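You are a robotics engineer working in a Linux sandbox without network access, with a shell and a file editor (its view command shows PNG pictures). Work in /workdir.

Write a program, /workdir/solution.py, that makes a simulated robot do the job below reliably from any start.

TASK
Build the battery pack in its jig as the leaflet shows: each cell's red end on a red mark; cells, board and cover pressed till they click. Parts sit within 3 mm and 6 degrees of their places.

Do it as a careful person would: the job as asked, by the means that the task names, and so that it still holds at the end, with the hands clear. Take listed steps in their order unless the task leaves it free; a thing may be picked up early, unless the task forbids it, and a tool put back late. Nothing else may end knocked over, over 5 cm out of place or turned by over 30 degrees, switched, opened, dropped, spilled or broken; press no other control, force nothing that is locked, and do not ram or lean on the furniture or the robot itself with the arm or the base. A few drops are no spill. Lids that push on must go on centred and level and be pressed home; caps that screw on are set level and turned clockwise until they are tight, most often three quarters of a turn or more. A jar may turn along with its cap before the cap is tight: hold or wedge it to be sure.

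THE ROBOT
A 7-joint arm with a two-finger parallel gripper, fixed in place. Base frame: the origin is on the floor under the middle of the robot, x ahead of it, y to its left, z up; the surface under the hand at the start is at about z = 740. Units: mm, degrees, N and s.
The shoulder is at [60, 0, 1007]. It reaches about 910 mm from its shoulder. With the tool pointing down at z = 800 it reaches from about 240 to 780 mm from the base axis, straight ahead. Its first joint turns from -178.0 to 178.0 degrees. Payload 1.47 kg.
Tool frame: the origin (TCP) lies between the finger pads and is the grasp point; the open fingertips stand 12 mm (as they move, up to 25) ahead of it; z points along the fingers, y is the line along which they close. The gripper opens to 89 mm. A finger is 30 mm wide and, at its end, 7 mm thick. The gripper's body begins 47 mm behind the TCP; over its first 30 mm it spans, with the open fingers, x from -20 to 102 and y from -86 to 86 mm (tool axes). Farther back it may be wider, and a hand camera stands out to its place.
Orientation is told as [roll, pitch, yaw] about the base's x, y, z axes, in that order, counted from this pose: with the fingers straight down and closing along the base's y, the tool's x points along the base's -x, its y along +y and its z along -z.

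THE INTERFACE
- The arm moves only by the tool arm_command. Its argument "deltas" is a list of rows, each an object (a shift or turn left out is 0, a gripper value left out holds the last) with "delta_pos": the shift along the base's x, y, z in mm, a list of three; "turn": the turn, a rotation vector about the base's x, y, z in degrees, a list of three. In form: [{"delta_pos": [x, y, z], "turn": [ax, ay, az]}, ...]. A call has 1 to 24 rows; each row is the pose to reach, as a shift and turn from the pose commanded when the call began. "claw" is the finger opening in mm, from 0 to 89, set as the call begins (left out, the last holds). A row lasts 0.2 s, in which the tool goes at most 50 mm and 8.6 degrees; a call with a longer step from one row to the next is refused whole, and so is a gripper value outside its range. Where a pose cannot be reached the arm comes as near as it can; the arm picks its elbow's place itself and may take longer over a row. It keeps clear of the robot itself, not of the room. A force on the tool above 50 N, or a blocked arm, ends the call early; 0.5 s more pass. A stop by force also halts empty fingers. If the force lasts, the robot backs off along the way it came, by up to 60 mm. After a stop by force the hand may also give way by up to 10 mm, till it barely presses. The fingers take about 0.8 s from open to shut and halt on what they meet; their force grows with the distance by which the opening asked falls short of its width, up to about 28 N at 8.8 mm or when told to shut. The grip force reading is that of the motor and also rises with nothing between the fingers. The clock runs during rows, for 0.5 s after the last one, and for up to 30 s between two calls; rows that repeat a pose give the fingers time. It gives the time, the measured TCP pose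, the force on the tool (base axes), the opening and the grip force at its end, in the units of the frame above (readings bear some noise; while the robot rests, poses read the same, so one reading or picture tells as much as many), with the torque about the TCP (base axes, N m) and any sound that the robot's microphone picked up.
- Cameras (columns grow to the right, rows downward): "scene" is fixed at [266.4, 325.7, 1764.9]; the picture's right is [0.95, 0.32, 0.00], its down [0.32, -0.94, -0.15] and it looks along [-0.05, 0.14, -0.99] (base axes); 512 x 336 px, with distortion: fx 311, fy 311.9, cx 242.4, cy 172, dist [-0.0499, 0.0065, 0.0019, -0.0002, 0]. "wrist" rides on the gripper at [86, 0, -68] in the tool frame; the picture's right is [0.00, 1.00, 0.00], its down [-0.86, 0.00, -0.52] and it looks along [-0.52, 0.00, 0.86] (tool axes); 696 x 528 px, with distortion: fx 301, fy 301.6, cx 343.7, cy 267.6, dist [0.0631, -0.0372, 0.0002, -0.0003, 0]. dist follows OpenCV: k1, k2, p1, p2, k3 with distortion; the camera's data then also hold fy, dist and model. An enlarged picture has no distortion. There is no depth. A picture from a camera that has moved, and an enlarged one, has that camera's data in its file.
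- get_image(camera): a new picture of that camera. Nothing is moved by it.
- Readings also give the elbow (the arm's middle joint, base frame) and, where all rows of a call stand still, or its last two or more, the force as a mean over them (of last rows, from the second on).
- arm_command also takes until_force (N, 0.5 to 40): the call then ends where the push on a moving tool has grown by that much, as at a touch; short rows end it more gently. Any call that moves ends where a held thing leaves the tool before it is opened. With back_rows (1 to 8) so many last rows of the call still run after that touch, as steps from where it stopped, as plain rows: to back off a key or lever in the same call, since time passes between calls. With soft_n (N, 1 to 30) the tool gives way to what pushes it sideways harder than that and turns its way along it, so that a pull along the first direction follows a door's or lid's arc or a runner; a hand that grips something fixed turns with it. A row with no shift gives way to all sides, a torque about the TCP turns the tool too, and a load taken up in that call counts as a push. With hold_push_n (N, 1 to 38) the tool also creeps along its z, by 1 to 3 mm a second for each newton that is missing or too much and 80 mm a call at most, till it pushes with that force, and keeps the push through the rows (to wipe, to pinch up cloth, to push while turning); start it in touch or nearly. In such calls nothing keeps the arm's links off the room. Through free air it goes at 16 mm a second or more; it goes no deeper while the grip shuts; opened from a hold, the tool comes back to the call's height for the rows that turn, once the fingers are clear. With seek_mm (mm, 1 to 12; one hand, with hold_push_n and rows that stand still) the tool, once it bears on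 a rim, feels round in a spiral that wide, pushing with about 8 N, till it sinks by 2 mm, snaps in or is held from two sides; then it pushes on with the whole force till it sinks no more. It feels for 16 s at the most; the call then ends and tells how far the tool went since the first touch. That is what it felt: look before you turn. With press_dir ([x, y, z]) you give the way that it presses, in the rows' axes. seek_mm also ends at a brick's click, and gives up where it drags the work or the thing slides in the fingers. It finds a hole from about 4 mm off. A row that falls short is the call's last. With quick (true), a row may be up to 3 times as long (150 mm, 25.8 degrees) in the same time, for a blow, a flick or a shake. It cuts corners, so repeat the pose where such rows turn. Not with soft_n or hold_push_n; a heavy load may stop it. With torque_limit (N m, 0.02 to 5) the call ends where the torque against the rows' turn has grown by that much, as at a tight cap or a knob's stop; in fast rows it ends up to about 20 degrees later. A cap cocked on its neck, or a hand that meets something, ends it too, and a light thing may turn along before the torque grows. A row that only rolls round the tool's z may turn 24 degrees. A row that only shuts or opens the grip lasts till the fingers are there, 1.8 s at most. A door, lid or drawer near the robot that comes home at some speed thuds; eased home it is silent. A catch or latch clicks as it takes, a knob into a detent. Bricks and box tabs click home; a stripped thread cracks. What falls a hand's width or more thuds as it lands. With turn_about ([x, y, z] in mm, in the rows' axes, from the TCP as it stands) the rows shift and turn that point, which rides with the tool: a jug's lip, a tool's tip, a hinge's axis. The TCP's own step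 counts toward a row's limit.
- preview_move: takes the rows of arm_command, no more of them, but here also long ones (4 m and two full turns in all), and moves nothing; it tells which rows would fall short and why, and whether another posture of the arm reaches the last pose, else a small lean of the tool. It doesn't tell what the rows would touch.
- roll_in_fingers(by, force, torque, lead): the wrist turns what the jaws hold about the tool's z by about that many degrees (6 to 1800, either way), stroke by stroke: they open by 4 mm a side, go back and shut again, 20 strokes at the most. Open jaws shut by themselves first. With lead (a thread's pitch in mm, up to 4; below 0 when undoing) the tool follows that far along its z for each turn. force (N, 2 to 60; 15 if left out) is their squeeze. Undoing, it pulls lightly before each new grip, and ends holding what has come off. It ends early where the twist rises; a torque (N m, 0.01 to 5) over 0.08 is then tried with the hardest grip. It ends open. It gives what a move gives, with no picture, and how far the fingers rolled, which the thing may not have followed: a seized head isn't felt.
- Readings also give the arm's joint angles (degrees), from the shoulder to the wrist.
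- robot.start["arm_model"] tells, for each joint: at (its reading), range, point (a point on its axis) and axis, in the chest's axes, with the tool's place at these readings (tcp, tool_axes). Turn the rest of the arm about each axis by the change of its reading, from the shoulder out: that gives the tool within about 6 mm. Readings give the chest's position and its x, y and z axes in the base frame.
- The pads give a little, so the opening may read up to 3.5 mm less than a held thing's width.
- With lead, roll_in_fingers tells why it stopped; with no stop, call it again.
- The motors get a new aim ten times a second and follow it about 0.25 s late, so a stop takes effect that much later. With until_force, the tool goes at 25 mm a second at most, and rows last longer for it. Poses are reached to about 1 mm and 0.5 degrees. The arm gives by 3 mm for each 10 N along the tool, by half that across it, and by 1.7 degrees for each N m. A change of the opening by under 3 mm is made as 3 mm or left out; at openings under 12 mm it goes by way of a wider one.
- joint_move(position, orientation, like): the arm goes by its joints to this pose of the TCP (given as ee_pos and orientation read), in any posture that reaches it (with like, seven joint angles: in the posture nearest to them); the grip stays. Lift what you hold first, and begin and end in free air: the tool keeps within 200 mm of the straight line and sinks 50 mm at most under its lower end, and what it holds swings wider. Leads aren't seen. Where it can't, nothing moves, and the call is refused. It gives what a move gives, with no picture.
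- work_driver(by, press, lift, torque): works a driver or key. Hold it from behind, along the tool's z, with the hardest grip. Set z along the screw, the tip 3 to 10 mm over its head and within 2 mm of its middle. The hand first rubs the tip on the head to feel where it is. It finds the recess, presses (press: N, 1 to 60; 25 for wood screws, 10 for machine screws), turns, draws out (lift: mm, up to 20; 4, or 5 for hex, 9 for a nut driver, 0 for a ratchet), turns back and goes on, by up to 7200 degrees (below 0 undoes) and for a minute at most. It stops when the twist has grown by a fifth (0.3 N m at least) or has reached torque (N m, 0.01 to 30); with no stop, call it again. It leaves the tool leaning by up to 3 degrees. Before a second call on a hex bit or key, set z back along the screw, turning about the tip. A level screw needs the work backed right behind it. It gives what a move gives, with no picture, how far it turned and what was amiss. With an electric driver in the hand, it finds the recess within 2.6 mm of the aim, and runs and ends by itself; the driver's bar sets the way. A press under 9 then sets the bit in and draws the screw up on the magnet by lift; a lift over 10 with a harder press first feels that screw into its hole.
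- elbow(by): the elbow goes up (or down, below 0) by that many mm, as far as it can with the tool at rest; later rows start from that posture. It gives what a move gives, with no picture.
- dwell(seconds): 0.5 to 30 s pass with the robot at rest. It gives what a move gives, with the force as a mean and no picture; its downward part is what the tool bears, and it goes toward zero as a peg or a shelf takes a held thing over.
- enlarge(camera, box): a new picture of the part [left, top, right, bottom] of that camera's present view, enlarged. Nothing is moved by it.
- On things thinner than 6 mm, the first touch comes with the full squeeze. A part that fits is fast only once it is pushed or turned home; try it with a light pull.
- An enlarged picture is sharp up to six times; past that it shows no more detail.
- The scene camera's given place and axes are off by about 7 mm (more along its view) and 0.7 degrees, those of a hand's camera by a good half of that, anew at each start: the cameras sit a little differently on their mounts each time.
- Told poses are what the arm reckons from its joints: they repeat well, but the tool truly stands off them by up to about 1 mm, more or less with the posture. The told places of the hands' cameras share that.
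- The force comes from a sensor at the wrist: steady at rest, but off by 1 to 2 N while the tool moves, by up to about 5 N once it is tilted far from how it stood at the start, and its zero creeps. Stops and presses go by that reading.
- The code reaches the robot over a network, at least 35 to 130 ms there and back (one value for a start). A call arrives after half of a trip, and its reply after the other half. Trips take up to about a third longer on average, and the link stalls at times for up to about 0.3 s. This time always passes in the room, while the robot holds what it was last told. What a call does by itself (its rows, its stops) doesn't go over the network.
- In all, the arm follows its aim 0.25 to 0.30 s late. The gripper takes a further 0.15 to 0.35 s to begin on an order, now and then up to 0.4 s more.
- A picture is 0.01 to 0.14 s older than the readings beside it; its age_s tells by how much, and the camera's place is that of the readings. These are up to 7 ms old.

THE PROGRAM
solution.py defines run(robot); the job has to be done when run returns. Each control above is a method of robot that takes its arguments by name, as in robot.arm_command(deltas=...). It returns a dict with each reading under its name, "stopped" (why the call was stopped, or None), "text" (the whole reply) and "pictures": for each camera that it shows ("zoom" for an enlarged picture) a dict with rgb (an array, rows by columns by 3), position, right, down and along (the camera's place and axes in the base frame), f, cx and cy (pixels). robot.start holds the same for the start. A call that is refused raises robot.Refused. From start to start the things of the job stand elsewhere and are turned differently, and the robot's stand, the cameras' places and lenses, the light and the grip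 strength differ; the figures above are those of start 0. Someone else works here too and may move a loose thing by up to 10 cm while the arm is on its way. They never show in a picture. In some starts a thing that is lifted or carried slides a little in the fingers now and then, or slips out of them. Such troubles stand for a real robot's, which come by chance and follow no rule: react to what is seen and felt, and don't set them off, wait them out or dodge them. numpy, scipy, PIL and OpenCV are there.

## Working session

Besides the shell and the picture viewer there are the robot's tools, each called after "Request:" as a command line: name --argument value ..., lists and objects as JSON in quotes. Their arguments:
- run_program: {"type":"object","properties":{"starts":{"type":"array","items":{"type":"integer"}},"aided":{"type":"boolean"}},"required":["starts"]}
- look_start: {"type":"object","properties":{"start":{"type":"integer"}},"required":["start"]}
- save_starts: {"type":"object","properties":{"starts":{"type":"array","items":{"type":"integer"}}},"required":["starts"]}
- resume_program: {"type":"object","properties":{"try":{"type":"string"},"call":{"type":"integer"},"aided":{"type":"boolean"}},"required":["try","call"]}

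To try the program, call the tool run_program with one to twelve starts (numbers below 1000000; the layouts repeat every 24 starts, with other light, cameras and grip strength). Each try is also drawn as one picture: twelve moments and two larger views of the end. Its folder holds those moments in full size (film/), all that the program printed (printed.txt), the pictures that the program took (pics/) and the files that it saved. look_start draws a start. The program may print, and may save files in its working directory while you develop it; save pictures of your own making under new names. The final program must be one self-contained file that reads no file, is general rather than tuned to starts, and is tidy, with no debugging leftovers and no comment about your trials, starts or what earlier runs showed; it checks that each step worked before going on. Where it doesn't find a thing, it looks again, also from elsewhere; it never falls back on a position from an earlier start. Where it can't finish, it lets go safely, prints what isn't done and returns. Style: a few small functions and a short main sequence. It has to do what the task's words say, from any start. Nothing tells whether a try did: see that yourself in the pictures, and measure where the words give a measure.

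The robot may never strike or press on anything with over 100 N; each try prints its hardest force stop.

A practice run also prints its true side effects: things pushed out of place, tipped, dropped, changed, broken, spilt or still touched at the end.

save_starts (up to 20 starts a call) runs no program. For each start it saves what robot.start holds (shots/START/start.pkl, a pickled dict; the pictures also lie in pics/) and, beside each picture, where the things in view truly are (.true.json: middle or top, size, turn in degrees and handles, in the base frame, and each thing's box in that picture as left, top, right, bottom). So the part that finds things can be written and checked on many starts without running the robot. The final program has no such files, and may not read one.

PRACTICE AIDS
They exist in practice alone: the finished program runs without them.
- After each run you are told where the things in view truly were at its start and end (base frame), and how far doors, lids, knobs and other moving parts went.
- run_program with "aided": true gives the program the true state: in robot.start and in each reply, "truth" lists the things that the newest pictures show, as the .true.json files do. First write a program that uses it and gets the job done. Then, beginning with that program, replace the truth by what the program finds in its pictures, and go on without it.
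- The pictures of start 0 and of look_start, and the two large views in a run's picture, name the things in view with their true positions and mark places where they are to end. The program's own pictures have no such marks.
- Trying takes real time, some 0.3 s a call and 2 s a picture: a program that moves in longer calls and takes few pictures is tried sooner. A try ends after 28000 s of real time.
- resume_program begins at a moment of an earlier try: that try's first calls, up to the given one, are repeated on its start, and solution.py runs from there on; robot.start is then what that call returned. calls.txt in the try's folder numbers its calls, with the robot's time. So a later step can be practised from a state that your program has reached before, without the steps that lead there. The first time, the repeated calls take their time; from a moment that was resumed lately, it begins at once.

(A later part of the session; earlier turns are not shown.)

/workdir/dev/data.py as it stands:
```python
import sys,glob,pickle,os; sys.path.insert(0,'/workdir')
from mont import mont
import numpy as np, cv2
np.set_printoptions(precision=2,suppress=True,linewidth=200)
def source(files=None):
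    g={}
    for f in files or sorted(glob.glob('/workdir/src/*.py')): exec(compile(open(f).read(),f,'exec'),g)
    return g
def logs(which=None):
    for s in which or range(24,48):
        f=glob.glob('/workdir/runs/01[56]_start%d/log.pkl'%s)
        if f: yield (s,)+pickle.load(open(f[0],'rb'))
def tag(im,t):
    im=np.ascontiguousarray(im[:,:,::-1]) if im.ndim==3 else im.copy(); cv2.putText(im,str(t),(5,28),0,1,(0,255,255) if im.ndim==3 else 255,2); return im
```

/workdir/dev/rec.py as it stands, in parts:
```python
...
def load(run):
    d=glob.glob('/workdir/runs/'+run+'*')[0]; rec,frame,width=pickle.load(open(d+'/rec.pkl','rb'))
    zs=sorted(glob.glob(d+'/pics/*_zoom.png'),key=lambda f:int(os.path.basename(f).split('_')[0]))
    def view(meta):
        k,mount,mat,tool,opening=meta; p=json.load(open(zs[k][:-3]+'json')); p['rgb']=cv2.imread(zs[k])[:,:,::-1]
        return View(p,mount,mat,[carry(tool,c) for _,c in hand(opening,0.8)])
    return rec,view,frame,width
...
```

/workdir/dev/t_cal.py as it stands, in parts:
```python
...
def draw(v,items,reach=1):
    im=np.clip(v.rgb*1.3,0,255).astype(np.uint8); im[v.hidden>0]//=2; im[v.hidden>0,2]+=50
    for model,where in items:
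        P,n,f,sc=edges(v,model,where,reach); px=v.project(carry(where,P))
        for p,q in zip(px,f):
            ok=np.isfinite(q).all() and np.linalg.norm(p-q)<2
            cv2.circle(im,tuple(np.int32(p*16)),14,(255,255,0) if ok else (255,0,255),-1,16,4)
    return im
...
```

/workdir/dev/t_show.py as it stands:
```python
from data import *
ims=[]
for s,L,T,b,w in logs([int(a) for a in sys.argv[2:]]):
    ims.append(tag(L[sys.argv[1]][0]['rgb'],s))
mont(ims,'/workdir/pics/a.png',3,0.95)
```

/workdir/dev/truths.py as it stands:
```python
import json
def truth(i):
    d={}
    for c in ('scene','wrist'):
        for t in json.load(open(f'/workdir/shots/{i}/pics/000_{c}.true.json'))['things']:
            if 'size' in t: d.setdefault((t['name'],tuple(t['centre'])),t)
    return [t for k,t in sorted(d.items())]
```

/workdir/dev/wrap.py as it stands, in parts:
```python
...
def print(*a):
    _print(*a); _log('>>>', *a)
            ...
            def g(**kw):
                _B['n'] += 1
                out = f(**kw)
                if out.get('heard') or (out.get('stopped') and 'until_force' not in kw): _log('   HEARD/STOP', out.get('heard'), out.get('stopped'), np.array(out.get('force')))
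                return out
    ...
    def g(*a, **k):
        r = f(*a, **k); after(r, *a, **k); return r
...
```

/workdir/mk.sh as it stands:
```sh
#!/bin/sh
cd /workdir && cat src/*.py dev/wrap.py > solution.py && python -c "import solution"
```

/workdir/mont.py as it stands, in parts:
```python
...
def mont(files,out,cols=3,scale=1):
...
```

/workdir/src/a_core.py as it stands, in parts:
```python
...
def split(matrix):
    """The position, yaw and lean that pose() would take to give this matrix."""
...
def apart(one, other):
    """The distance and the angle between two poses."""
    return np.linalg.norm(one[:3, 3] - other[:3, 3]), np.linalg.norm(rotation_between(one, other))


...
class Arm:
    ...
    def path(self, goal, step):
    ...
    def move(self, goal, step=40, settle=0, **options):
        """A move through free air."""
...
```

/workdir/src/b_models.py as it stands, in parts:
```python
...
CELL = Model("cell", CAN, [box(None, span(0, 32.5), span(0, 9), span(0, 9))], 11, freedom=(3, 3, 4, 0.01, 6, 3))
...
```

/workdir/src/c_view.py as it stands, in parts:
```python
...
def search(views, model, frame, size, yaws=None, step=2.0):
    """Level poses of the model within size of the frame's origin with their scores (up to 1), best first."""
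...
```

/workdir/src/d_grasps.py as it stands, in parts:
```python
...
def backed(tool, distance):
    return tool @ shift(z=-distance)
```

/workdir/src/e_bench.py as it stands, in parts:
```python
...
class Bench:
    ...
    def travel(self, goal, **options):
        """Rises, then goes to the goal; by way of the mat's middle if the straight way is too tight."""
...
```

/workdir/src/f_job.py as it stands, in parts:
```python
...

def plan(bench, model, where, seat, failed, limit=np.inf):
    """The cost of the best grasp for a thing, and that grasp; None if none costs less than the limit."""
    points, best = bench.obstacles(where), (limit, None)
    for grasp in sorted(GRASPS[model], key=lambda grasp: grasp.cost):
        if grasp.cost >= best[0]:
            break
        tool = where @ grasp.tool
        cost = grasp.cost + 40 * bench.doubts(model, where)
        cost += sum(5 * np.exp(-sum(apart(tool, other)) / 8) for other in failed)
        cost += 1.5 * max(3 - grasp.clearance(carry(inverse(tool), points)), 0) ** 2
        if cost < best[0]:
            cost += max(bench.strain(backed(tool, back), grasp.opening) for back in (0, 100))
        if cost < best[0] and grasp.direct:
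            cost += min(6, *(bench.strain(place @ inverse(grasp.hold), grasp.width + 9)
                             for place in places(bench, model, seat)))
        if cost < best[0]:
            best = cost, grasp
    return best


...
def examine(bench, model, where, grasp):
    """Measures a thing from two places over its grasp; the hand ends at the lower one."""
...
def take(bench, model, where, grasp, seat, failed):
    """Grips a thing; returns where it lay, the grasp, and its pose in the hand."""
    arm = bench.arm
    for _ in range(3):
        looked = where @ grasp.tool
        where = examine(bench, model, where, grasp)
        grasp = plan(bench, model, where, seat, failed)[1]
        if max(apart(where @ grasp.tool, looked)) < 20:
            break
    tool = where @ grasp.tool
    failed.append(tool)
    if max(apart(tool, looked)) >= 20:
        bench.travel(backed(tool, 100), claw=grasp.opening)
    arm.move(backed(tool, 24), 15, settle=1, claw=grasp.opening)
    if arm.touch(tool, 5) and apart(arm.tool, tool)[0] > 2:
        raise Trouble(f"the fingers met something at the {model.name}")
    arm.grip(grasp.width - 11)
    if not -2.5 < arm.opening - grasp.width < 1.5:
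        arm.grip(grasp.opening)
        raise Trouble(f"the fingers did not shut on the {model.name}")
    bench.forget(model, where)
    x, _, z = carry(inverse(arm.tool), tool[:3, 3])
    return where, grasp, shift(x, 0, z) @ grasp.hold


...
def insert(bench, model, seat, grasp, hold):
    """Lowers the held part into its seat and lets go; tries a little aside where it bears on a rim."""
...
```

```bash
cd /workdir && python - <<'E'
s=open('src/f_job.py').read()
a=s.index("    for _ in range(3):\n        looked"); b=s.index("    arm.move(backed(tool, 24)")
s=s[:a]+'''    looked = where @ grasp.tool
    try:
        where = examine(bench, model, where, grasp)
        grasp = plan(bench, model, where, seat, failed, near=looked)[1]
    finally:
        failed.append(where @ grasp.tool)
    tool = where @ grasp.tool
    if max(apart(tool, looked)) > 15:
        bench.travel(backed(tool, 100), claw=grasp.opening)
'''+s[b:]
s=s.replace("failed, limit=np.inf):","failed, limit=np.inf, near=None):")
s=s.replace("""        cost += sum(5 *""","""        cost += 0 if near is None else min(apart(tool, near)[1] / 15, 1.5)
        cost += sum(5 *""")
open('src/f_job.py','w').write(s)
E
./mk.sh
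cat > dev/sum.py <<'E'
import sys,glob,re
for d in sorted(glob.glob('/workdir/runs/%s*'%sys.argv[1]),key=lambda d:int(d.split('start')[1])):
    L=open(d+'/log.txt').read().split('\n'); out=[]
    for l in L:
        l=re.sub(r'\s+',' ',l).strip()
        m=re.search(r'touch True tool-goal \[ ?(\S+) +(\S+) +(\S+) ?\]',l)
        if 'Trouble' in l or 'SLID' in l or 'Not done' in l or 'thud' in l or ('HEARD/STOP' in l and 'snap' not in l) or 'sits False' in l: out.append(l[:int(sys.argv[2]) if len(sys.argv)>2 else 130])
        elif m and float(m.group(3))>5: out.append('blk%s:%s'%(l.split()[1],m.group(3)))
    t=[l for l in L if l.strip()][-1].split()
    print('==',d.split('/')[-1],'BUILT' if 'is built' in ''.join(L) else 'FAILED',t[0],t[1],'stage',''.join(L).count('STAGE'),' '.join(o for o in out if o.startswith('blk')))
    for o in [o for o in out if not o.startswith('blk')][:14]: print('    ',o)
E
```

```text
(no output)
```

Request:
run_program --starts '[0,1,2,3,4,5]'

```text
start 0: the program ran to its end; ended at 507 s after 325 calls; force stops 0; side effects: none; picture: runs/022_start0/film.png
truly, at the start (base frame, mm): battery jig middle [110.0, 595.0, 749.0], turned 0.0 degrees; battery shell middle [30.0, 459.0, 756.0], turned 1.0 degrees; contact plate middle [293.0, 648.0, 753.0], turned 2.0 degrees; protection board middle [468.0, 459.0, 746.0], turned -136.0 degrees; battery cover middle [32.0, 371.0, 751.0], turned 1.0 degrees; lithium cell middle [206.0, 539.0, 749.0], turned 1.0 degrees; lithium cell middle [355.0, 378.0, 753.0], turned 180.0 degrees; lithium cell middle [208.0, 322.0, 749.0], turned 20.0 degrees; lithium cell middle [368.0, 502.0, 753.0], turned 14.0 degrees; lithium cell middle [247.0, 439.0, 753.0], turned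 117.0 degrees; lithium cell middle [474.0, 676.0, 749.0], turned -91.0 degrees; shell tray middle [31.0, 415.0, 743.0], turned 1.0 degrees; cell tray middle [305.0, 430.0, 747.0], turned 0.0 degrees
truly, at the end (base frame, mm): battery jig middle [110.0, 595.0, 749.0], turned 0.0 degrees; battery shell middle [110.0, 595.0, 764.0], turned 0.0 degrees; contact plate middle [144.0, 596.0, 763.0], turned 0.0 degrees; protection board middle [110.0, 595.0, 779.0], turned 0.0 degrees; battery cover middle [110.0, 595.0, 771.0], turned 0.0 degrees; lithium cell middle [110.0, 612.0, 764.0], turned 0.0 degrees; shell tray middle [31.0, 415.0, 743.0], turned 1.0 degrees; battery leaflet middle [157.0, 839.0, 873.0], turned -6.0 degrees; plate tray middle [358.0, 618.0, 746.0], turned 2.0 degrees; cell tray middle [305.0, 429.0, 747.0], turned 0.0 degrees; label printer middle [-188.0, 755.0, 802.0], turned 0.0 degrees
truly, parts that move: print key slides from 0 (shut) to 2 (open) mm: -0 at the start, -0 to -0 on the way, -0 at the end
The battery pack is built.

start 1: the program ran to its end; ended at 513 s after 314 calls; force stops 0; side effects: none; picture: runs/022_start1/film.png
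truly, at the start (base frame, mm): battery jig middle [568.0, 107.0, 749.0], turned -99.0 degrees; battery shell middle [430.0, 107.0, 756.0], turned -88.0 degrees; contact plate middle [589.0, -93.0, 753.0], turned -90.0 degrees; contact plate middle [589.0, -135.0, 753.0], turned -90.0 degrees; contact plate middle [589.0, -177.0, 753.0], turned -90.0 degrees; contact plate middle [588.0, -219.0, 753.0], turned -90.0 degrees; protection board middle [699.0, -316.0, 746.0], turned 4.0 degrees; battery cover middle [342.0, 104.0, 751.0], turned -88.0 degrees; lithium cell middle [310.0, -321.0, 749.0], turned 69.0 degrees; lithium cell middle [388.0, -336.0, 749.0], turned -136.0 degrees; lithium cell middle [380.0, -105.0, 753.0], turned 90.0 degrees; lithium cell middle [380.0, -205.0, 753.0], turned -90.0 degrees; lithium cell middle [432.0, -105.0, 753.0], turned -90.0 degrees; lithium cell middle [270.0, -31.0, 749.0], turned 90.0 degrees; shell tray middle [386.0, 106.0, 743.0], turned -88.0 degrees; print key middle [667.0, 310.0, 831.0], slid to -0.0 (shut 0.0, open 2.0)
truly, at the end (base frame, mm): battery jig middle [568.0, 107.0, 749.0], turned -99.0 degrees; battery shell middle [568.0, 107.0, 764.0], turned -99.0 degrees; contact plate middle [563.0, 73.0, 763.0], turned -99.0 degrees; protection board middle [568.0, 107.0, 779.0], turned -99.0 degrees; battery cover middle [568.0, 107.0, 771.0], turned -99.0 degrees; lithium cell middle [585.0, 104.0, 764.0], turned -99.0 degrees; shell tray middle [386.0, 106.0, 743.0], turned -88.0 degrees; battery leaflet middle [830.0, 35.0, 873.0], turned -96.0 degrees; label printer middle [705.0, 338.0, 802.0], turned -90.0 degrees; plate tray middle [557.0, -156.0, 746.0], turned -90.0 degrees; cell tray middle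 [380.0, -155.0, 747.0], turned -90.0 degrees; laptop service cover middle [487.0, 500.0, 761.0], turned -94.0 degrees; label printer cord middle [923.0, 343.0, 768.0]
truly, parts that move: print key slides from 0 (shut) to 2 (open) mm: -0 at the start, -0 to -0 on the way, -0 at the end
The battery pack is built.

start 2: the program ran to its end; ended at 557 s after 336 calls; force stops 0; side effects: none; picture: runs/022_start2/film.png
truly, at the start (base frame, mm): battery jig middle [160.0, 545.0, 749.0], turned 0.0 degrees; battery shell middle [82.0, 424.0, 756.0], turned -7.0 degrees; contact plate middle [352.0, 609.0, 753.0], turned 2.0 degrees; contact plate middle [394.0, 611.0, 753.0], turned 2.0 degrees; contact plate middle [436.0, 612.0, 753.0], turned 2.0 degrees; contact plate middle [478.0, 614.0, 753.0], turned 2.0 degrees; protection board middle [519.0, 445.0, 746.0], turned -148.0 degrees; battery cover middle [72.0, 337.0, 751.0], turned -7.0 degrees; lithium cell middle [521.0, 350.0, 749.0], turned -163.0 degrees; lithium cell middle [401.0, 341.0, 753.0], turned -180.0 degrees; lithium cell middle [300.0, 392.0, 753.0], turned -180.0 degrees; lithium cell middle [386.0, 419.0, 753.0], turned -160.0 degrees; lithium cell middle [270.0, 628.0, 749.0], turned -3.0 degrees; lithium cell middle [421.0, 265.0, 749.0], turned -179.0 degrees; print key middle [-110.0, 667.0, 831.0], slid to -0.0 (shut 0.0, open 2.0); shell tray middle [77.0, 380.0, 743.0], turned -7.0 degrees
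truly, at the end (base frame, mm): battery jig middle [160.0, 545.0, 749.0], turned 0.0 degrees; battery shell middle [160.0, 545.0, 764.0], turned 0.0 degrees; contact plate middle [194.0, 546.0, 763.0], turned 0.0 degrees; protection board middle [160.0, 545.0, 779.0], turned 0.0 degrees; battery cover middle [160.0, 545.0, 771.0], turned 0.0 degrees; lithium cell middle [160.0, 562.0, 764.0], turned 0.0 degrees; shell tray middle [77.0, 380.0, 743.0], turned -7.0 degrees; cell tray middle [351.0, 390.0, 747.0], turned 0.0 degrees; plate tray middle [416.0, 579.0, 746.0], turned 3.0 degrees; battery leaflet middle [260.0, 817.0, 873.0], turned 13.0 degrees; print key middle [-110.0, 667.0, 831.0], slid to -0.0 (shut 0.0, open 2.0); label printer middle [-138.0, 705.0, 802.0], turned 0.0 degrees; computer power button middle [-215.0, 778.0, 796.0], slid to -0.0 (shut 0.0, open 2.0)
truly, parts that move: print key slides from 0 (shut) to 2 (open) mm: -0 at the start, -0 to -0 on the way, -0 at the end; computer power button slides from 0 (shut) to 2 (open) mm: -0 at the start, -0 to -0 on the way, -0 at the end
Trouble: a move was stopped: stopped in row 4: the held thing left the tool; the commanded pose is now the measured one
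The battery pack is built.

start 3: the program ran to its end; ended at 906 s after 573 calls; force stops 0; side effects: none; picture: runs/022_start3/film.png
truly, at the start (base frame, mm): battery jig middle [5.0, 625.0, 749.0], turned 159.0 degrees; battery shell middle [-15.0, 474.0, 756.0], turned 0.0 degrees; contact plate middle [251.0, 660.0, 753.0], turned -4.0 degrees; contact plate middle [292.0, 658.0, 753.0], turned -4.0 degrees; protection board middle [435.0, 608.0, 746.0], turned 101.0 degrees; battery cover middle [-15.0, 386.0, 751.0], turned 0.0 degrees; lithium cell middle [428.0, 376.0, 749.0], turned -120.0 degrees; lithium cell middle [425.0, 435.0, 749.0], turned -127.0 degrees; lithium cell middle [205.0, 430.0, 753.0], turned 180.0 degrees; lithium cell middle [305.0, 430.0, 753.0], turned 0.0 degrees; lithium cell middle [128.0, 470.0, 749.0], turned -96.0 degrees; lithium cell middle [305.0, 482.0, 753.0], turned 180.0 degrees; shell tray middle [-15.0, 430.0, 743.0], turned 0.0 degrees; cell tray middle [255.0, 430.0, 747.0], turned 0.0 degrees
truly, at the end (base frame, mm): battery jig middle [5.0, 625.0, 749.0], turned 159.0 degrees; battery shell middle [-4.0, 601.0, 770.0], turned -20.0 degrees; contact plate middle [-101.0, 637.0, 769.0], turned 160.0 degrees; contact plate middle [-36.0, 613.0, 769.0], turned -20.0 degrees; contact plate middle [28.0, 589.0, 769.0], turned -20.0 degrees; contact plate middle [93.0, 565.0, 769.0], turned -21.0 degrees; protection board middle [435.0, 608.0, 746.0], turned 101.0 degrees; battery cover middle [-15.0, 386.0, 751.0], turned 0.0 degrees; lithium cell middle [-74.0, 610.0, 774.0], turned -20.0 degrees; lithium cell middle [384.0, 345.0, 749.0], turned -71.0 degrees; lithium cell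 middle [-63.0, 640.0, 766.0], turned -21.0 degrees; lithium cell middle [66.0, 592.0, 766.0], turned -20.0 degrees; lithium cell middle [-10.0, 586.0, 774.0], turned -20.0 degrees; lithium cell middle [1.0, 616.0, 766.0], turned -20.0 degrees; shell tray middle [-15.0, 430.0, 743.0], turned 0.0 degrees; battery leaflet middle [72.0, 839.0, 873.0], turned -2.0 degrees
truly, parts that move: print key slides from 0 (shut) to 2 (open) mm: -0 at the start, -0 to -0 on the way, -0 at the end
Trouble: the cell does not lie in its seat
Trouble: the cell is not where it was seen
Trouble: the cell does not go into its seat
Trouble: the fingers did not shut on the cell
Trouble: the cell does not go into its seat
Trouble: the fingers met something at the cell
Trouble: the fingers met something at the cell
Trouble: the cell did not click
Not done: cell, board, cover

start 4: the program ran to its end; ended at 603 s after 373 calls; force stops 0; side effects: none; picture: runs/022_start4/film.png
truly, at the start (base frame, mm): battery jig middle [46.0, 586.0, 749.0], turned -14.0 degrees; battery shell middle [35.0, 424.0, 756.0], turned 0.0 degrees; contact plate middle [363.0, 644.0, 753.0], turned -22.0 degrees; contact plate middle [402.0, 629.0, 753.0], turned -22.0 degrees; contact plate middle [441.0, 614.0, 753.0], turned -22.0 degrees; contact plate middle [481.0, 598.0, 753.0], turned -22.0 degrees; protection board middle [370.0, 518.0, 753.0], turned -47.0 degrees; battery cover middle [35.0, 336.0, 751.0], turned 0.0 degrees; lithium cell middle [173.0, 358.0, 749.0], turned 97.0 degrees; lithium cell middle [478.0, 316.0, 749.0], turned 151.0 degrees; lithium cell middle [318.0, 367.0, 753.0], turned 92.0 degrees; lithium cell middle [475.0, 389.0, 749.0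], turned 177.0 degrees; lithium cell middle [255.0, 432.0, 753.0], turned 0.0 degrees; lithium cell middle [282.0, 306.0, 753.0], turned -176.0 degrees; shell tray middle [35.0, 380.0, 743.0], turned 0.0 degrees; cell tray middle [305.0, 380.0, 747.0], turned 0.0 degrees
truly, at the end (base frame, mm): battery jig middle [46.0, 586.0, 749.0], turned -14.0 degrees; battery shell middle [46.0, 586.0, 764.0], turned -14.0 degrees; contact plate middle [80.0, 578.0, 763.0], turned -13.0 degrees; protection board middle [46.0, 586.0, 779.0], turned -14.0 degrees; battery cover middle [46.0, 586.0, 771.0], turned -14.0 degrees; lithium cell middle [50.0, 602.0, 764.0], turned -14.0 degrees; shell tray middle [35.0, 380.0, 743.0], turned 0.0 degrees; battery leaflet middle [152.0, 827.0, 873.0], turned 0.0 degrees; label printer middle [-188.0, 705.0, 802.0], turned 0.0 degrees; cell tray middle [305.0, 380.0, 747.0], turned 0.0 degrees; plate tray middle [410.0, 591.0, 746.0], turned -21.0 degrees; laptop service cover middle [-350.0, 487.0, 761.0], turned -4.0 degrees; label printer cord middle [-194.0, 923.0, 768.0]; usb stick middle [-325.0, 838.0, 832.0], turned 0.0 degrees
truly, parts that move: print key slides from 0 (shut) to 2 (open) mm: -0 at the start, -0 to -0 on the way, -0 at the end
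Trouble: a move was stopped: stopped in row 6: the held thing left the tool; the commanded pose is now the measured one
Trouble: no board is in sight
Trouble: the board is not where it was seen
The battery pack is built.

start 5: the program ran to its end; ended at 647 s after 419 calls; force stops 0; side effects: none; picture: runs/022_start5/film.png
truly, at the start (base frame, mm): battery jig middle [10.0, 595.0, 749.0], turned 0.0 degrees; battery shell middle [-71.0, 483.0, 756.0], turned 1.0 degrees; contact plate middle [219.0, 669.0, 753.0], turned 1.0 degrees; contact plate middle [261.0, 669.0, 753.0], turned 1.0 degrees; contact plate middle [303.0, 670.0, 753.0], turned 1.0 degrees; contact plate middle [345.0, 670.0, 753.0], turned 1.0 degrees; protection board middle [337.0, 568.0, 753.0], turned -162.0 degrees; battery cover middle [-69.0, 395.0, 751.0], turned 1.0 degrees; lithium cell middle [374.0, 471.0, 749.0], turned 88.0 degrees; lithium cell middle [255.0, 378.0, 753.0], turned 180.0 degrees; lithium cell middle [84.0, 692.0, 749.0], turned 162.0 degrees; lithium cell middle [255.0, 430.0, 753.0], turned 0.0 degrees; lithium cell middle [155.0, 391.0, 753.0], turned -64.0 degrees; lithium cell middle [107.0, 324.0, 749.0], turned 4.0 degrees; shell tray middle [-70.0, 439.0, 743.0], turned 1.0 degrees; cell tray middle [205.0, 430.0, 747.0], turned 0.0 degrees
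truly, at the end (base frame, mm): battery jig middle [10.0, 595.0, 749.0], turned 0.0 degrees; battery shell middle [10.0, 595.0, 764.0], turned 0.0 degrees; contact plate middle [45.0, 596.0, 763.0], turned 2.0 degrees; protection board middle [10.0, 595.0, 779.0], turned 0.0 degrees; battery cover middle [10.0, 595.0, 771.0], turned 0.0 degrees; lithium cell middle [10.0, 579.0, 764.0], turned 0.0 degrees; shell tray middle [-70.0, 439.0, 743.0], turned 1.0 degrees; battery leaflet middle [68.0, 861.0, 873.0], turned -10.0 degrees; cell tray middle [205.0, 431.0, 747.0], turned 0.0 degrees; plate tray middle [282.0, 639.0, 746.0], turned 0.0 degrees; label printer middle [-288.0, 755.0, 802.0], turned 0.0 degrees
truly, parts that move: print key slides from 0 (shut) to 2 (open) mm: -0 at the start, -0 to -0 on the way, -0 at the end
Trouble: a move was stopped: stopped in row 5: the held thing left the tool; the commanded pose is now the measured one
Trouble: the fingers did not shut on the cell
The battery pack is built.
```

```bash
cd /workdir && python dev/sum.py 022
```

```text
== 022_start0 BUILT 507 #325 stage 1 
== 022_start1 BUILT 512 #314 stage 0 
     288 #178 hold cell share 0.95 [-1.8 0.1 -0.1 -0. -0.8 0.1] w 18.1 SLID
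== 022_start2 BUILT 557 #336 stage 0 
     237 #150 HEARD/STOP None stopped in row 4: the held thing left the tool; the commanded pose is now the measured one [ 0.3 -0.5 0.1
     239 #150 >>> Trouble: a move was stopped: stopped in row 4: the held thing left the tool; the commanded pose is now the measured o
     262 #162 sits False cell share 0.00 [ 0. 0. 0. -0. -0. 0.]
     404 #246 hold cell share 0.90 [-0.3 -0.9 -1. -0. -3.4 -0.3] w 18.0 SLID
== 022_start3 FAILED 906 #573 stage 1 blk#40:6.4 blk#65:5.4 blk#70:5.4 blk#255:6.4 blk#376:8.3 blk#473:7.9 blk#565:6.
     313 #202 hold cell share 0.79 [-0.9 1.1 1. 0. 0.8 -0.1] w 18.1 SLID
     434 #275 >>> Trouble: the cell does not lie in its seat
     472 #298 >>> Trouble: the cell is not where it was seen
     498 #311 sits False cell share 0.00 [ 0. -0. 0. 0. -0. 0.]
     599 #378 >>> Trouble: the cell does not go into its seat
     621 #390 sits False cell share 0.00 [-0. 0. 0. -0. 0. -0.]
     635 #398 >>> Trouble: the fingers did not shut on the cell
     658 #410 sits False cell share 0.00 [ 0. 0. 0. -0. 0. 0.]
     751 #475 >>> Trouble: the cell does not go into its seat
     773 #487 sits False cell share 0.00 [ 0. 0. 0. 0. 0. -0.]
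     784 #494 >>> Trouble: the fingers met something at the cell
     807 #506 sits False cell share 0.00 [-0. 0. 0. 0. -0. 0.]
     815 #512 >>> Trouble: the fingers met something at the cell
     837 #524 sits False cell share 0.00 [-0. 0. 0. -0. -0. 0.]
== 022_start4 BUILT 603 #373 stage 0 blk#35:5.8 blk#209:14.4
     95 #58 hold contact plate share 1.00 [-1.7 0.7 0.1 0. 0.7 -0. ] w 51.1 SLID
     126 #78 hold contact plate share 1.00 [-1.5 0.6 0.6 0.3 0.6 -0.1] w 51.1 SLID
     456 #287 HEARD/STOP None stopped in row 6: the held thing left the tool; the commanded pose is now the measured one [ 0.1 -0.7 0.1
     458 #287 >>> Trouble: a move was stopped: stopped in row 6: the held thing left the tool; the commanded pose is now the measured o
     479 #298 sits False board share 0.06 [ 1.2 -2.6 0.1 0. -0.1 0.2]
     479 #298 >>> Trouble: no board is in sight
     500 #309 sits False board share 0.06 [-0.2 -2.2 0. 0. -0.2 0.1]
     508 #314 >>> Trouble: the board is not where it was seen
     532 #327 sits False board share 0.06 [-0.1 -2. 0. 0. 0.1 -0. ]
== 022_start5 BUILT 647 #419 stage 1 blk#35:6.6 blk#40:6.6 blk#45:7.2 blk#88:5.4 blk#93:5.4 blk#98:7. blk#275:13.1 blk#329:13.2 blk#334:13.1 blk#339:13.2
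     266 #181 hold cell share 0.84 [-0.9 0.7 1.2 -0. 0. -0.1] w 18.0 SLID
     339 #227 HEARD/STOP None stopped in row 5: the held thing left the tool; the commanded pose is now the measured one [ 0.1 -0.2 0. 
     341 #227 >>> Trouble: a move was stopped: stopped in row 5: the held thing left the tool; the commanded pose is now the measured o
     362 #238 sits False cell share 0.00 [-0. 0. 0. 0. -0. -0.]
     469 #303 >>> Trouble: the fingers did not shut on the cell
     491 #315 sits False cell share 0.00 [ 0. -0. -0. -0. 0. -0.]
```

View /workdir/runs/022_start1/film.png

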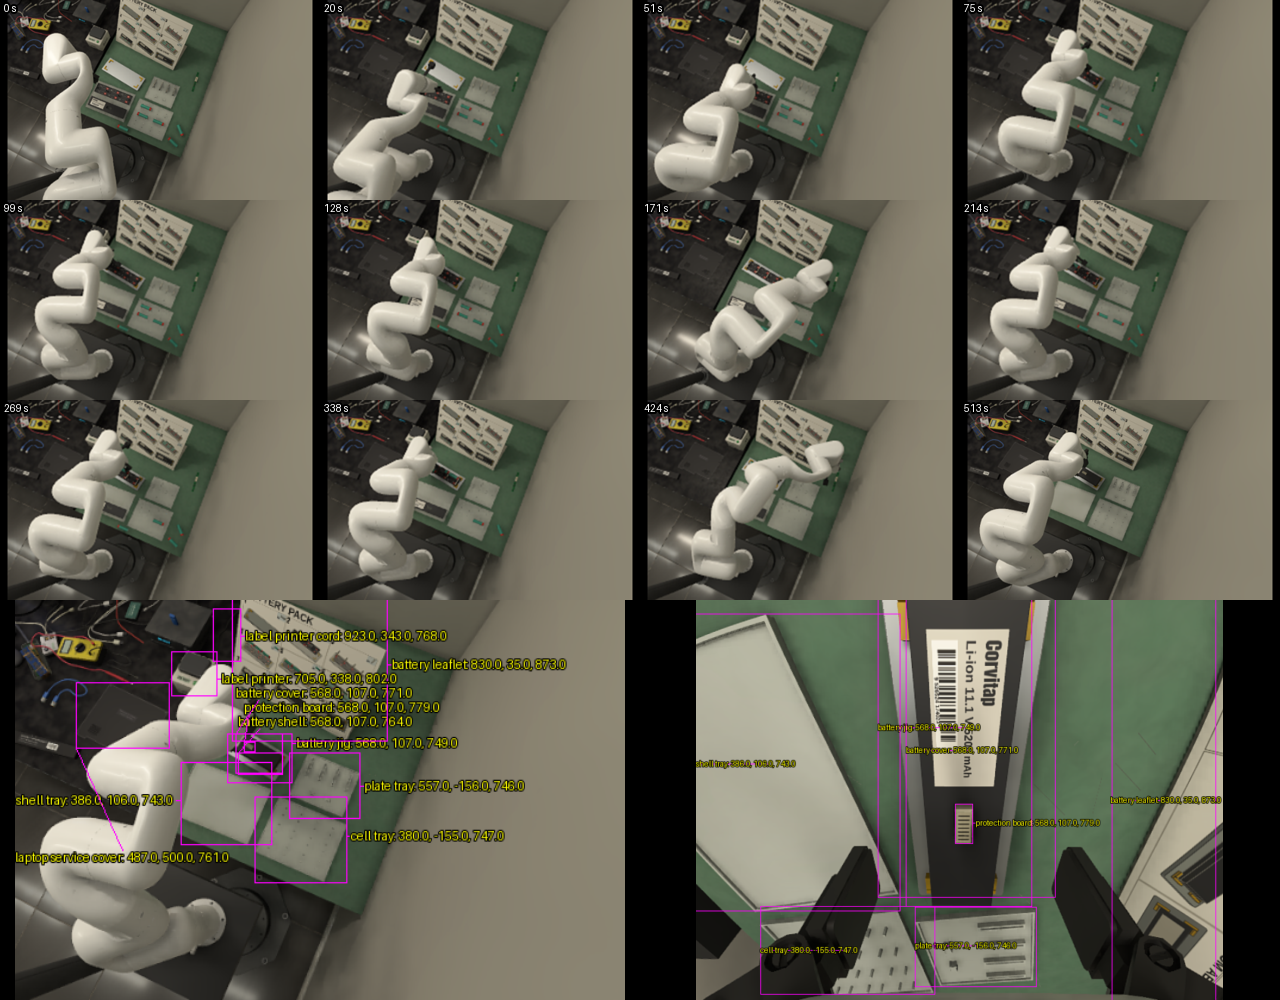

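```bash
cd /workdir && sed -n '/#225/,/#325/p' runs/022_start3/log.txt | cut -c1-330 | sed 's/   */ /g' | head -40; grep -n -B3 -A14 '#24[0-9] ' runs/022_start3/log.txt | head -0
```

```text
(no output)
```

```bash
cd /workdir && python - <<'E'
import json,sys; sys.path.insert(0,'dev')
from truths import truth
d=json.load(open('shots/3/pics/000_scene.true.json')); print(d.keys()); print([t for t in d['things'] if 'jig' in t['name'] or 'shell' in t['name'] or 'size' not in t][:6])
for i in range(24):
    T=truth(i); g=lambda n:[t['yaw'] for t in T if t['name']==n]
    print(i,g('battery jig'),g('battery shell'),g('battery cover'),g('plate tray'),g('shell tray'),g('cell tray'),end=' ; ')
E
echo; awk '{n=substr($2,2)+0} n>=240 && n<=330' runs/022_start3/log.txt | cut -c1-330 | sed 's/   */ /g'
```

```text
dict_keys(['time_s', 'things'])
[{'name': 'battery jig', 'centre': [5.0, 625.0, 749.0], 'size': [264.0, 92.0, 19.0], 'yaw': 159.0, 'tilt': 0, 'foot_top_z': [740.0, 759.0], 'box': [160, 103, 242, 170]}, {'name': 'battery shell', 'centre': [-15.0, 474.0, 756.0], 'size': [225.0, 57.0, 24.0], 'yaw': 0.0, 'tilt': 0, 'foot_top_z': [744.0, 768.0], 'box': [176, 169, 216, 196]}, {'name': 'shell tray', 'centre': [-15.0, 430.0, 743.0], 'size': [250.0, 176.0, 7.0], 'yaw': 0.0, 'tilt': 0, 'foot_top_z': [740.0, 747.0], 'box': [127, 165, 222, 230]}]
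0 [0.0] [1.0] [1.0] [] [1.0] [0.0] ; 1 [-99.0] [-88.0] [-88.0] [] [-88.0] [] ; 2 [0.0] [-7.0] [-7.0] [] [-7.0] [] ; 3 [159.0] [0.0] [0.0] [] [0.0] [0.0] ; 4 [-14.0] [0.0] [0.0] [] [0.0] [0.0] ; 5 [0.0] [1.0] [1.0] [] [1.0] [0.0] ; 6 [167.0] [1.0] [1.0] [] [] [0.0] ; 7 [149.0] [-48.0] [-48.0] [] [] [-45.0] ; 8 [0.0] [2.0] [2.0] [] [] [] ; 9 [0.0] [-1.0] [-1.0] [] [-1.0] [0.0] ; 10 [-78.0] [-89.0] [-89.0] [] [] [-89.0] ; 11 [-90.0] [-92.0] [-92.0] [] [-92.0] [] ; 12 [0.0] [4.0] [4.0] [] [4.0] [0.0] ; 13 [-90.0] [-85.0] [-85.0] [-90.0] [] [-88.0] ; 14 [-90.0] [-90.0] [-90.0] [-91.0] [] [-90.0] ; 15 [0.0] [-3.0] [-3.0] [] [-3.0] [0.0] ; 16 [-165.0] [1.0] [1.0] [] [1.0] [0.0] ; 17 [0.0] [-3.0] [-3.0] [] [-3.0] [0.0] ; 18 [-90.0] [-89.0] [-89.0] [-94.0] [] [-90.0] ; 19 [-94.0] [-90.0] [-90.0] [-90.0] [] [-90.0] ; 20 [0.0] [-2.0] [-2.0] [] [-2.0] [0.0] ; 21 [-7.0] [0.0] [0.0] [] [0.0] [0.0] ; 22 [92.0] [-88.0] [-88.0] [-88.0] [] [-87.0] ; 23 [-44.0] [-45.0] [-45.0] [] [-45.0] [] ; 
 374 #240 sits True cell share 0.84 [-1.6 -0. 0.2 -0. 1.3 0.2]
 377 #242 inspect play [0.63, -0.41, 0.02] share 0.93
 382 #246 locate cell share 0.76 [-371.1 163.6 9.1 -0.3 0. -96.5] moved [ -1.2 0.3 -0.9 -0. -12. -0.7]
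 392 #251 took cell w 64.8 cost 8.4 STAGE [ 0. 1.6 19.5 -16. 0. 90. ] dev [-0.2 0. 0.3] room 53 stretch 409
 402 #255 touch True tool-goal [-0.2 0.1 6.4] z 777.3 F [-0.4 0. 1.3]
 410 #262 locate cell share 0.75 [-514. 167. 13.6 -0. -0.3 178.4] moved [-0.3 1.6 0.6 0. 0.3 -0.5]
 416 #265 took cell w 18.4 cost 0.0 direct [ 0. 0. 21.5 0. 0. 0. ] dev [ 0.4 0. -0. ] room 67 stretch 404
 423 #269 hold cell share 0.82 [-0.6 0.8 0.3 0. 0.7 -0.1] w 18.4 
 427 #271 touch False tool-goal [ 0.3 0.1 -0.1] z 788.9 F [-0.8 -0.2 0.4]
 434 #275 touch False tool-goal [-0. 0.6 2.7] z 797.0 F [-0.4 -0.6 3.5]
 434 #275 >>> Trouble: the cell does not lie in its seat
 440 #280 survey jig [-491 321 12 -22] | shell tray [-516 125 0 -1] | cell tray [-245 122 0 -1] | plate tray [-186 316 0 -5] | cell [ -75 124 10 -129] | cell [-502 304 19 -22] | board [-62 296 1 100] | cover [-516 82 3 -1]
 446 #282 locate jig share 0.85 [-491.6 319.8 11.9 0. -0. -21.8] moved [ 0.2 -1.2 -0. 0. -0. -0. ]
 446 #282 inspect play [0.68, -0.37, 0.03] share 0.50
 450 #284 sits True cell share 0.80 [-1.2 -0. 0.1 -0. -0.1 0.4]
 455 #286 touch True tool-goal [-0. 0.7 3.1] z 797.3 F [-0.7 -0.3 1.2]
 455 #287 HEARD/STOP snap None [ 0.2 -2.5 8. ]
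 460 #291 sits True cell share 0.82 [-1.6 0.2 0.2 -0. 0.1 0.4]
 463 #293 inspect play [0.65, -0.28, 0.03] share 0.93
 472 #298 locate cell share 0.42 [ -75.6 123.1 12.4 -1.4 1.2 -129.2] moved [ 0.9 0.1 2. -0. -0.4 -0.3]
 472 #298 >>> Trouble: the cell is not where it was seen
 482 #304 survey jig [-491 321 12 -22] | shell tray [-515 125 0 -1] | cell tray [-245 122 0 -1] | plate tray [-185 316 0 -5] | cell [-513 309 22 158] | board [-62 296 1 100] | cover [-516 82 4 -1]
 488 #306 locate jig share 0.86 [-491.4 319.8 11.8 0. -0. -21.8] moved [ 0.2 -0.8 -0. 0. 0. -0. ]
 488 #306 inspect play [0.66, -0.28, 0.03] share 0.93
 498 #311 sits False cell share 0.00 [ 0. -0. 0. 0. -0. 0.]
 507 #316 locate cell share 0.67 [-511.5 309.7 25.7 -0. -0. 158.3] moved [-1.2 -1.7 4. -0. 1.8 0.7]
 517 #321 took cell w 18.1 cost 5.1 direct [ -1.2 0. 25.6 0. -30. 0. ] dev [0.7 0. 0.5] room 27 stretch 498
 525 #325 hold cell share 0.34 [-0.4 0.6 -0.3 0. -0.9 -0. ] w 18.1 
 530 #327 touch True tool-goal [-0.2 0.3 3.4] z 797.1 F [-0.9 0. -2.7]
 532 #330 hold cell share 0.29 [-0.3 0.9 -0.3 0. -1.7 -0. ] w 18.1 
```

```bash
cd /workdir/dev && python t_show.py jig 24 27 30 31 40 46 && ls -la ../pics/a.png
```

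```text
-rw-r--r-- 1 agent agent 2359438 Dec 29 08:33 ../pics/a.png
```

View /workdir/pics/a.png

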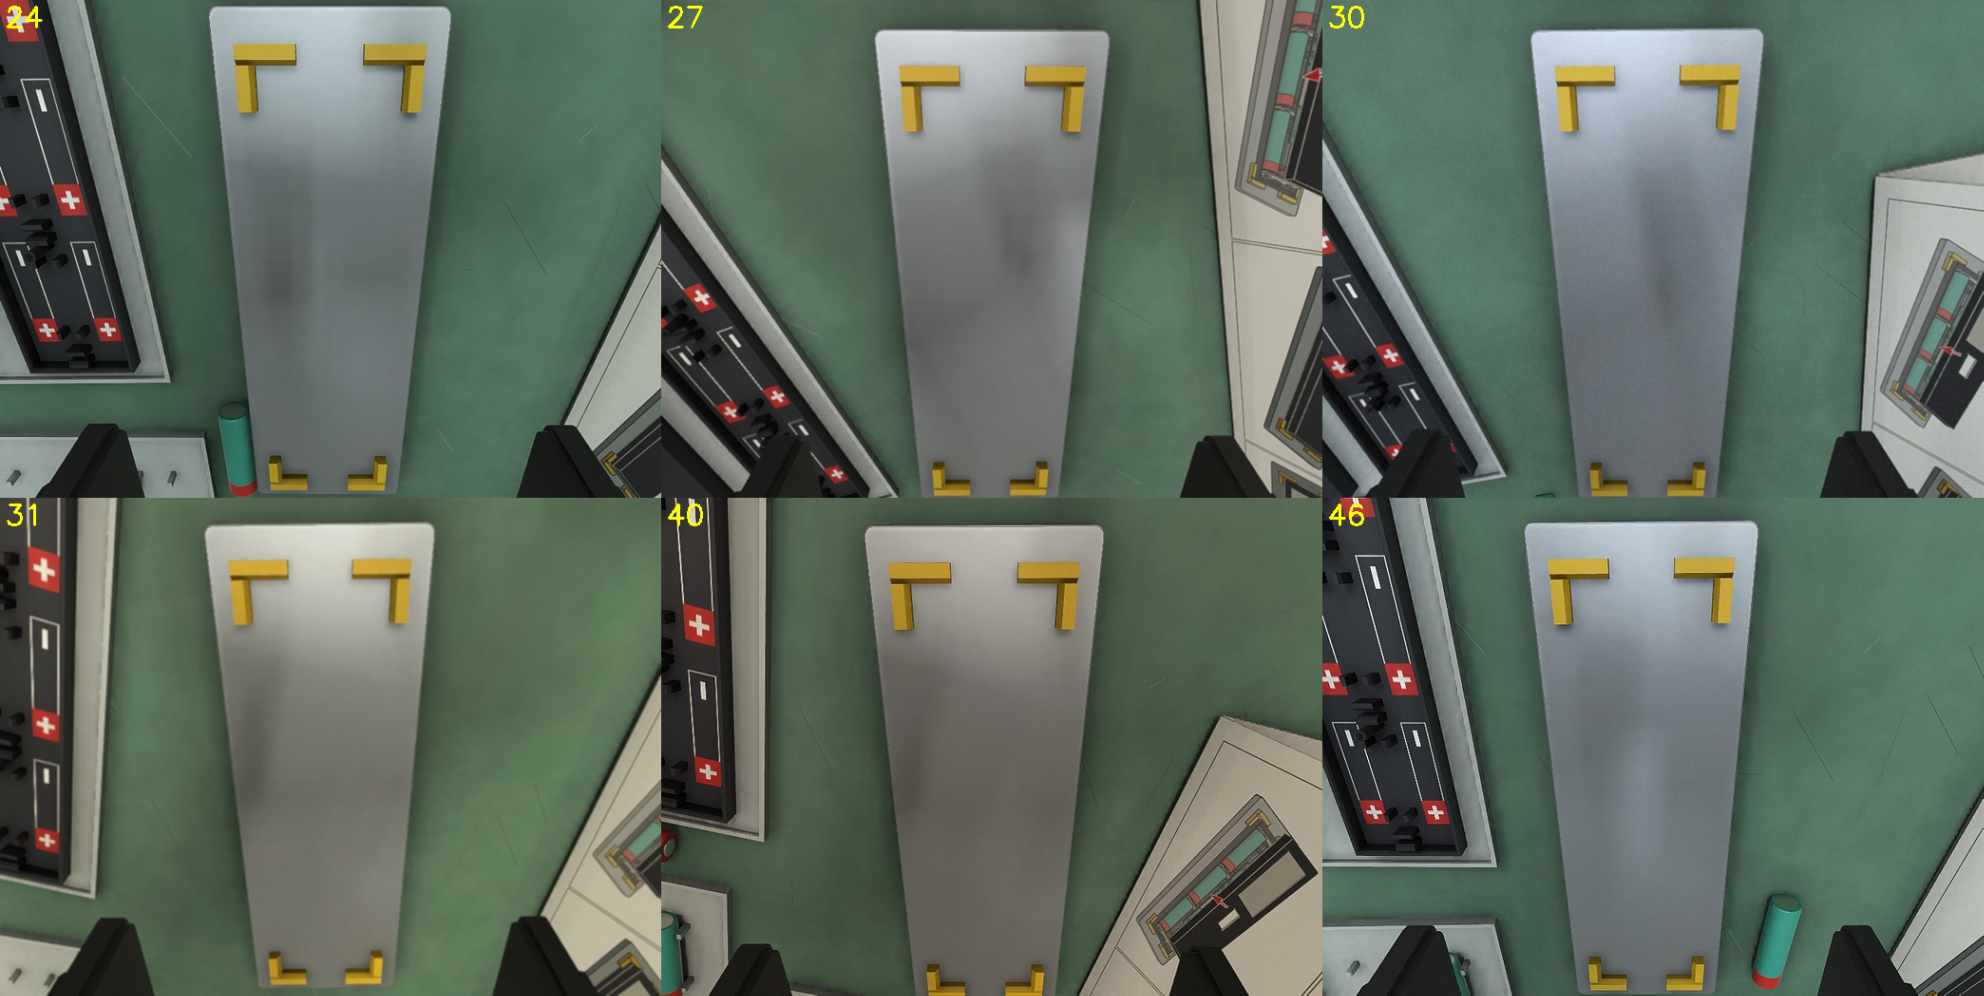

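```bash
cd /workdir/dev && cat > t_cell.py <<'E'
from rec import *
def cases(runs,name='cell'):
    for run in runs:
        rec,view,frame,width=load(run); by={}
        for r in rec:
            if r['name']==name and r['by'] in('locate','<listcomp>'): by.setdefault(r['n'],[]).append(r)
        for n,rs in by.items(): yield run,n,rs,[view(v) for v in rs[0]['views']]
RUNS=['022_start%d'%k for k in range(6)]+['021']
if __name__=='__main__':
    out=[]
    for run,n,rs,vs in cases(RUNS):
        r=max(rs,key=lambda r:r['result'][1]); w,sh=r['result']
        print(run[-2:],n,'sh %.2f z %.1f pitch %.1f'%(sh,w[2,3]-740,np.degrees(w[2,0])),'|',' '.join('%.2f/%.1f'%(q['result'][1],q['result'][0][2,3]-740) for q in rs))
        out.append((sh,[tag(draw(v,[(CELL,w)]),'%s %d %.2f'%(run[-1],n,sh)) for v in vs]))
    out.sort(key=lambda o:o[0]); mont([i for o in out[:6] for i in o[1]],'/workdir/pics/a.png',4,.7)
E
python t_cell.py
```

```text
t0 122 sh 0.62 z 13.2 pitch 0.5 | 0.53/12.6 0.54/12.5 0.62/13.2 0.45/16.4
t0 146 sh 0.87 z 9.1 pitch -0.3 | 0.86/9.1 0.87/9.1 0.86/9.2 0.71/10.8
t0 169 sh 0.94 z 9.1 pitch -1.9 | 0.94/8.6 0.93/8.7 0.93/8.8 0.94/9.1
t0 195 sh 0.74 z 12.7 pitch -0.5 | 0.72/12.3 0.72/12.3 0.73/12.5 0.74/12.7
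t0 221 sh 0.67 z 9.5 pitch 0.3 | 0.66/9.4 0.67/9.4 0.67/9.5 0.67/9.6
t0 235 sh 0.53 z 12.8 pitch 0.4 | 0.52/12.7 0.51/12.6 0.53/12.8 0.51/13.2
t0 257 sh 0.89 z 11.9 pitch 0.1 | 0.86/11.5 0.86/11.5 0.89/11.9 0.85/12.5
t1 123 sh 0.85 z 13.6 pitch 0.8 | 0.83/13.4 0.83/13.4 0.85/13.6 0.81/13.8
t1 146 sh 0.61 z 13.5 pitch -0.0 | 0.61/13.5 0.60/13.4 0.61/13.8 0.57/16.0
t1 171 sh 0.82 z 9.6 pitch -0.2 | 0.82/9.6 0.81/9.6 0.80/9.7 0.81/9.8
t1 197 sh 0.98 z 9.8 pitch 0.6 | 0.98/9.8 0.98/9.8 0.98/9.9 0.97/10.1
t1 220 sh 0.76 z 12.6 pitch -0.5 | 0.76/12.6 0.73/12.4 0.69/13.2 0.54/15.9
t1 242 sh 0.95 z 9.4 pitch -0.6 | 0.94/9.4 0.95/9.4 0.93/9.6 0.78/10.9
t2 122 sh 0.62 z 12.9 pitch -1.4 | 0.62/12.9 0.60/12.9 0.61/13.4 0.46/14.8
t2 146 sh 0.58 z 12.4 pitch -1.2 | 0.58/12.4 0.56/12.4 0.58/12.6 0.57/13.4
t2 167 sh 0.96 z 9.7 pitch -1.8 | 0.95/9.7 0.96/9.7 0.96/10.1 0.89/10.7
t2 189 sh 0.90 z 8.5 pitch 0.5 | 0.87/9.2 0.90/8.5 0.89/8.8 0.79/9.7
t2 214 sh 0.65 z 13.2 pitch -0.9 | 0.65/13.2 0.65/13.2 0.63/13.4 0.61/13.9
t2 239 sh 0.94 z 9.4 pitch 0.5 | 0.94/9.4 0.94/9.4 0.94/9.6 0.93/9.8
t2 264 sh 0.78 z 12.0 pitch 0.6 | 0.78/12.0 0.78/11.9 0.67/12.8 0.60/14.7
t3 143 sh 0.59 z 12.8 pitch 1.9 | 0.59/12.8 0.58/12.8 0.51/13.8 0.45/17.2
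t3 170 sh 0.67 z 13.2 pitch -0.6 | 0.67/12.9 0.67/12.8 0.67/13.2 0.56/16.2
t3 196 sh 0.80 z 12.5 pitch 0.3 | 0.75/11.8 0.73/11.7 0.80/12.5 0.58/14.9
t3 221 sh 0.97 z 9.3 pitch 0.3 | 0.97/9.3 0.97/9.3 0.97/9.4 0.97/9.5
t3 246 sh 0.76 z 9.1 pitch 0.3 | 0.75/8.9 0.76/8.9 0.76/9.1 0.27/28.1
t3 262 sh 0.75 z 13.6 pitch -0.3 | 0.75/13.6 0.75/13.5 0.73/14.0 0.66/14.7
t3 298 sh 0.42 z 12.4 pitch 1.9 | 0.42/12.4 0.42/12.6 0.41/14.4 0.16/25.8
t3 316 sh 0.67 z 25.7 pitch -0.0 | 0.67/25.7 0.66/25.4 0.66/25.6 0.67/25.8
t3 394 sh 0.74 z 16.5 pitch 1.1 | 0.74/16.5 0.71/15.6 0.72/16.5 0.71/16.6
t3 415 sh 0.57 z 17.3 pitch 0.4 | 0.57/17.3 0.57/17.1 0.56/17.5 0.54/17.6
t3 492 sh 0.71 z 19.2 pitch 0.6 | 0.71/19.2 0.71/19.0 0.69/19.2 0.67/19.4
t3 510 sh 0.67 z 20.0 pitch -0.3 | 0.67/20.0 0.57/20.0 0.56/20.1 0.62/20.3
t3 528 sh 0.70 z 19.9 pitch 1.0 | 0.70/19.8 0.70/19.7 0.70/19.8 0.70/19.9
t4 129 sh 0.78 z 12.9 pitch 0.2 | 0.77/12.7 0.76/12.7 0.78/12.9 0.72/13.9
t4 152 sh 0.94 z 10.0 pitch 0.8 | 0.94/10.0 0.94/10.0 0.94/10.2 0.93/10.5
t4 175 sh 0.93 z 10.3 pitch 0.8 | 0.92/10.3 0.93/10.3 0.88/10.8 0.75/11.6
t4 201 sh 0.86 z 9.5 pitch 0.5 | 0.83/9.7 0.86/9.5 0.84/10.4 0.75/11.3
t4 230 sh 0.70 z 13.8 pitch 0.7 | 0.70/13.8 0.70/13.8 0.68/13.9 0.65/14.0
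t4 256 sh 0.81 z 13.6 pitch 0.4 | 0.80/13.5 0.81/13.6 0.78/13.8 0.76/13.9
t5 152 sh 0.66 z 12.6 pitch -0.2 | 0.66/12.6 0.65/12.5 0.64/12.9 0.58/14.2
t5 175 sh 0.77 z 12.1 pitch -0.2 | 0.76/11.9 0.76/11.9 0.77/12.1 0.74/12.7
t5 199 sh 0.92 z 9.9 pitch -1.0 | 0.91/9.9 0.92/9.9 0.88/10.1 0.81/10.8
t5 223 sh 0.94 z 10.0 pitch -1.2 | 0.94/10.0 0.94/10.0 0.94/10.3 0.21/30.1
t5 242 sh 0.92 z 9.6 pitch -0.7 | 0.92/9.6 0.92/9.5 0.92/9.7 0.92/10.0
t5 266 sh 0.90 z 9.6 pitch -0.7 | 0.90/9.6 0.89/9.6 0.89/9.7 0.89/9.8
t5 296 sh 0.68 z 24.6 pitch -0.5 | 0.68/24.6 0.67/24.2 0.68/24.6 0.68/24.8
t5 319 sh 0.87 z 12.4 pitch -0.0 | 0.81/13.2 0.87/12.4 0.81/13.2 0.81/13.4
21 122 sh 0.65 z 11.8 pitch 0.4 | 0.65/11.8 0.64/11.8 0.65/12.9 0.56/16.6
21 147 sh 0.92 z 9.8 pitch -0.8 | 0.92/9.6 0.91/9.6 0.92/9.8 0.75/11.4
21 169 sh 0.96 z 8.5 pitch -0.2 | 0.95/8.5 0.96/8.5 0.95/8.6 0.95/8.8
21 193 sh 0.92 z 12.2 pitch -0.5 | 0.91/12.0 0.88/12.0 0.92/12.2 0.88/12.5
21 198 sh 0.62 z 12.8 pitch 0.2 | 0.62/12.8 0.62/12.8 0.61/13.1 0.45/15.2
21 204 sh 0.71 z 14.5 pitch -1.2 | 0.71/14.5 0.69/14.1 0.67/14.9 0.37/20.6
21 245 sh 0.65 z 9.0 pitch 0.3 | 0.65/9.0 0.65/9.1 0.65/9.1 0.65/11.1
21 259 sh 0.76 z 12.5 pitch 1.2 | 0.75/12.0 0.72/12.0 0.76/12.5 0.60/15.6
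21 281 sh 0.89 z 12.7 pitch -0.1 | 0.87/12.2 0.87/12.2 0.89/12.7 0.83/13.2
21 286 sh 0.91 z 11.0 pitch -0.8 | 0.89/10.9 0.89/10.8 0.91/11.0 0.91/11.3
21 291 sh 0.87 z 12.4 pitch -0.2 | 0.84/12.2 0.84/12.2 0.87/12.4 0.87/12.6
```

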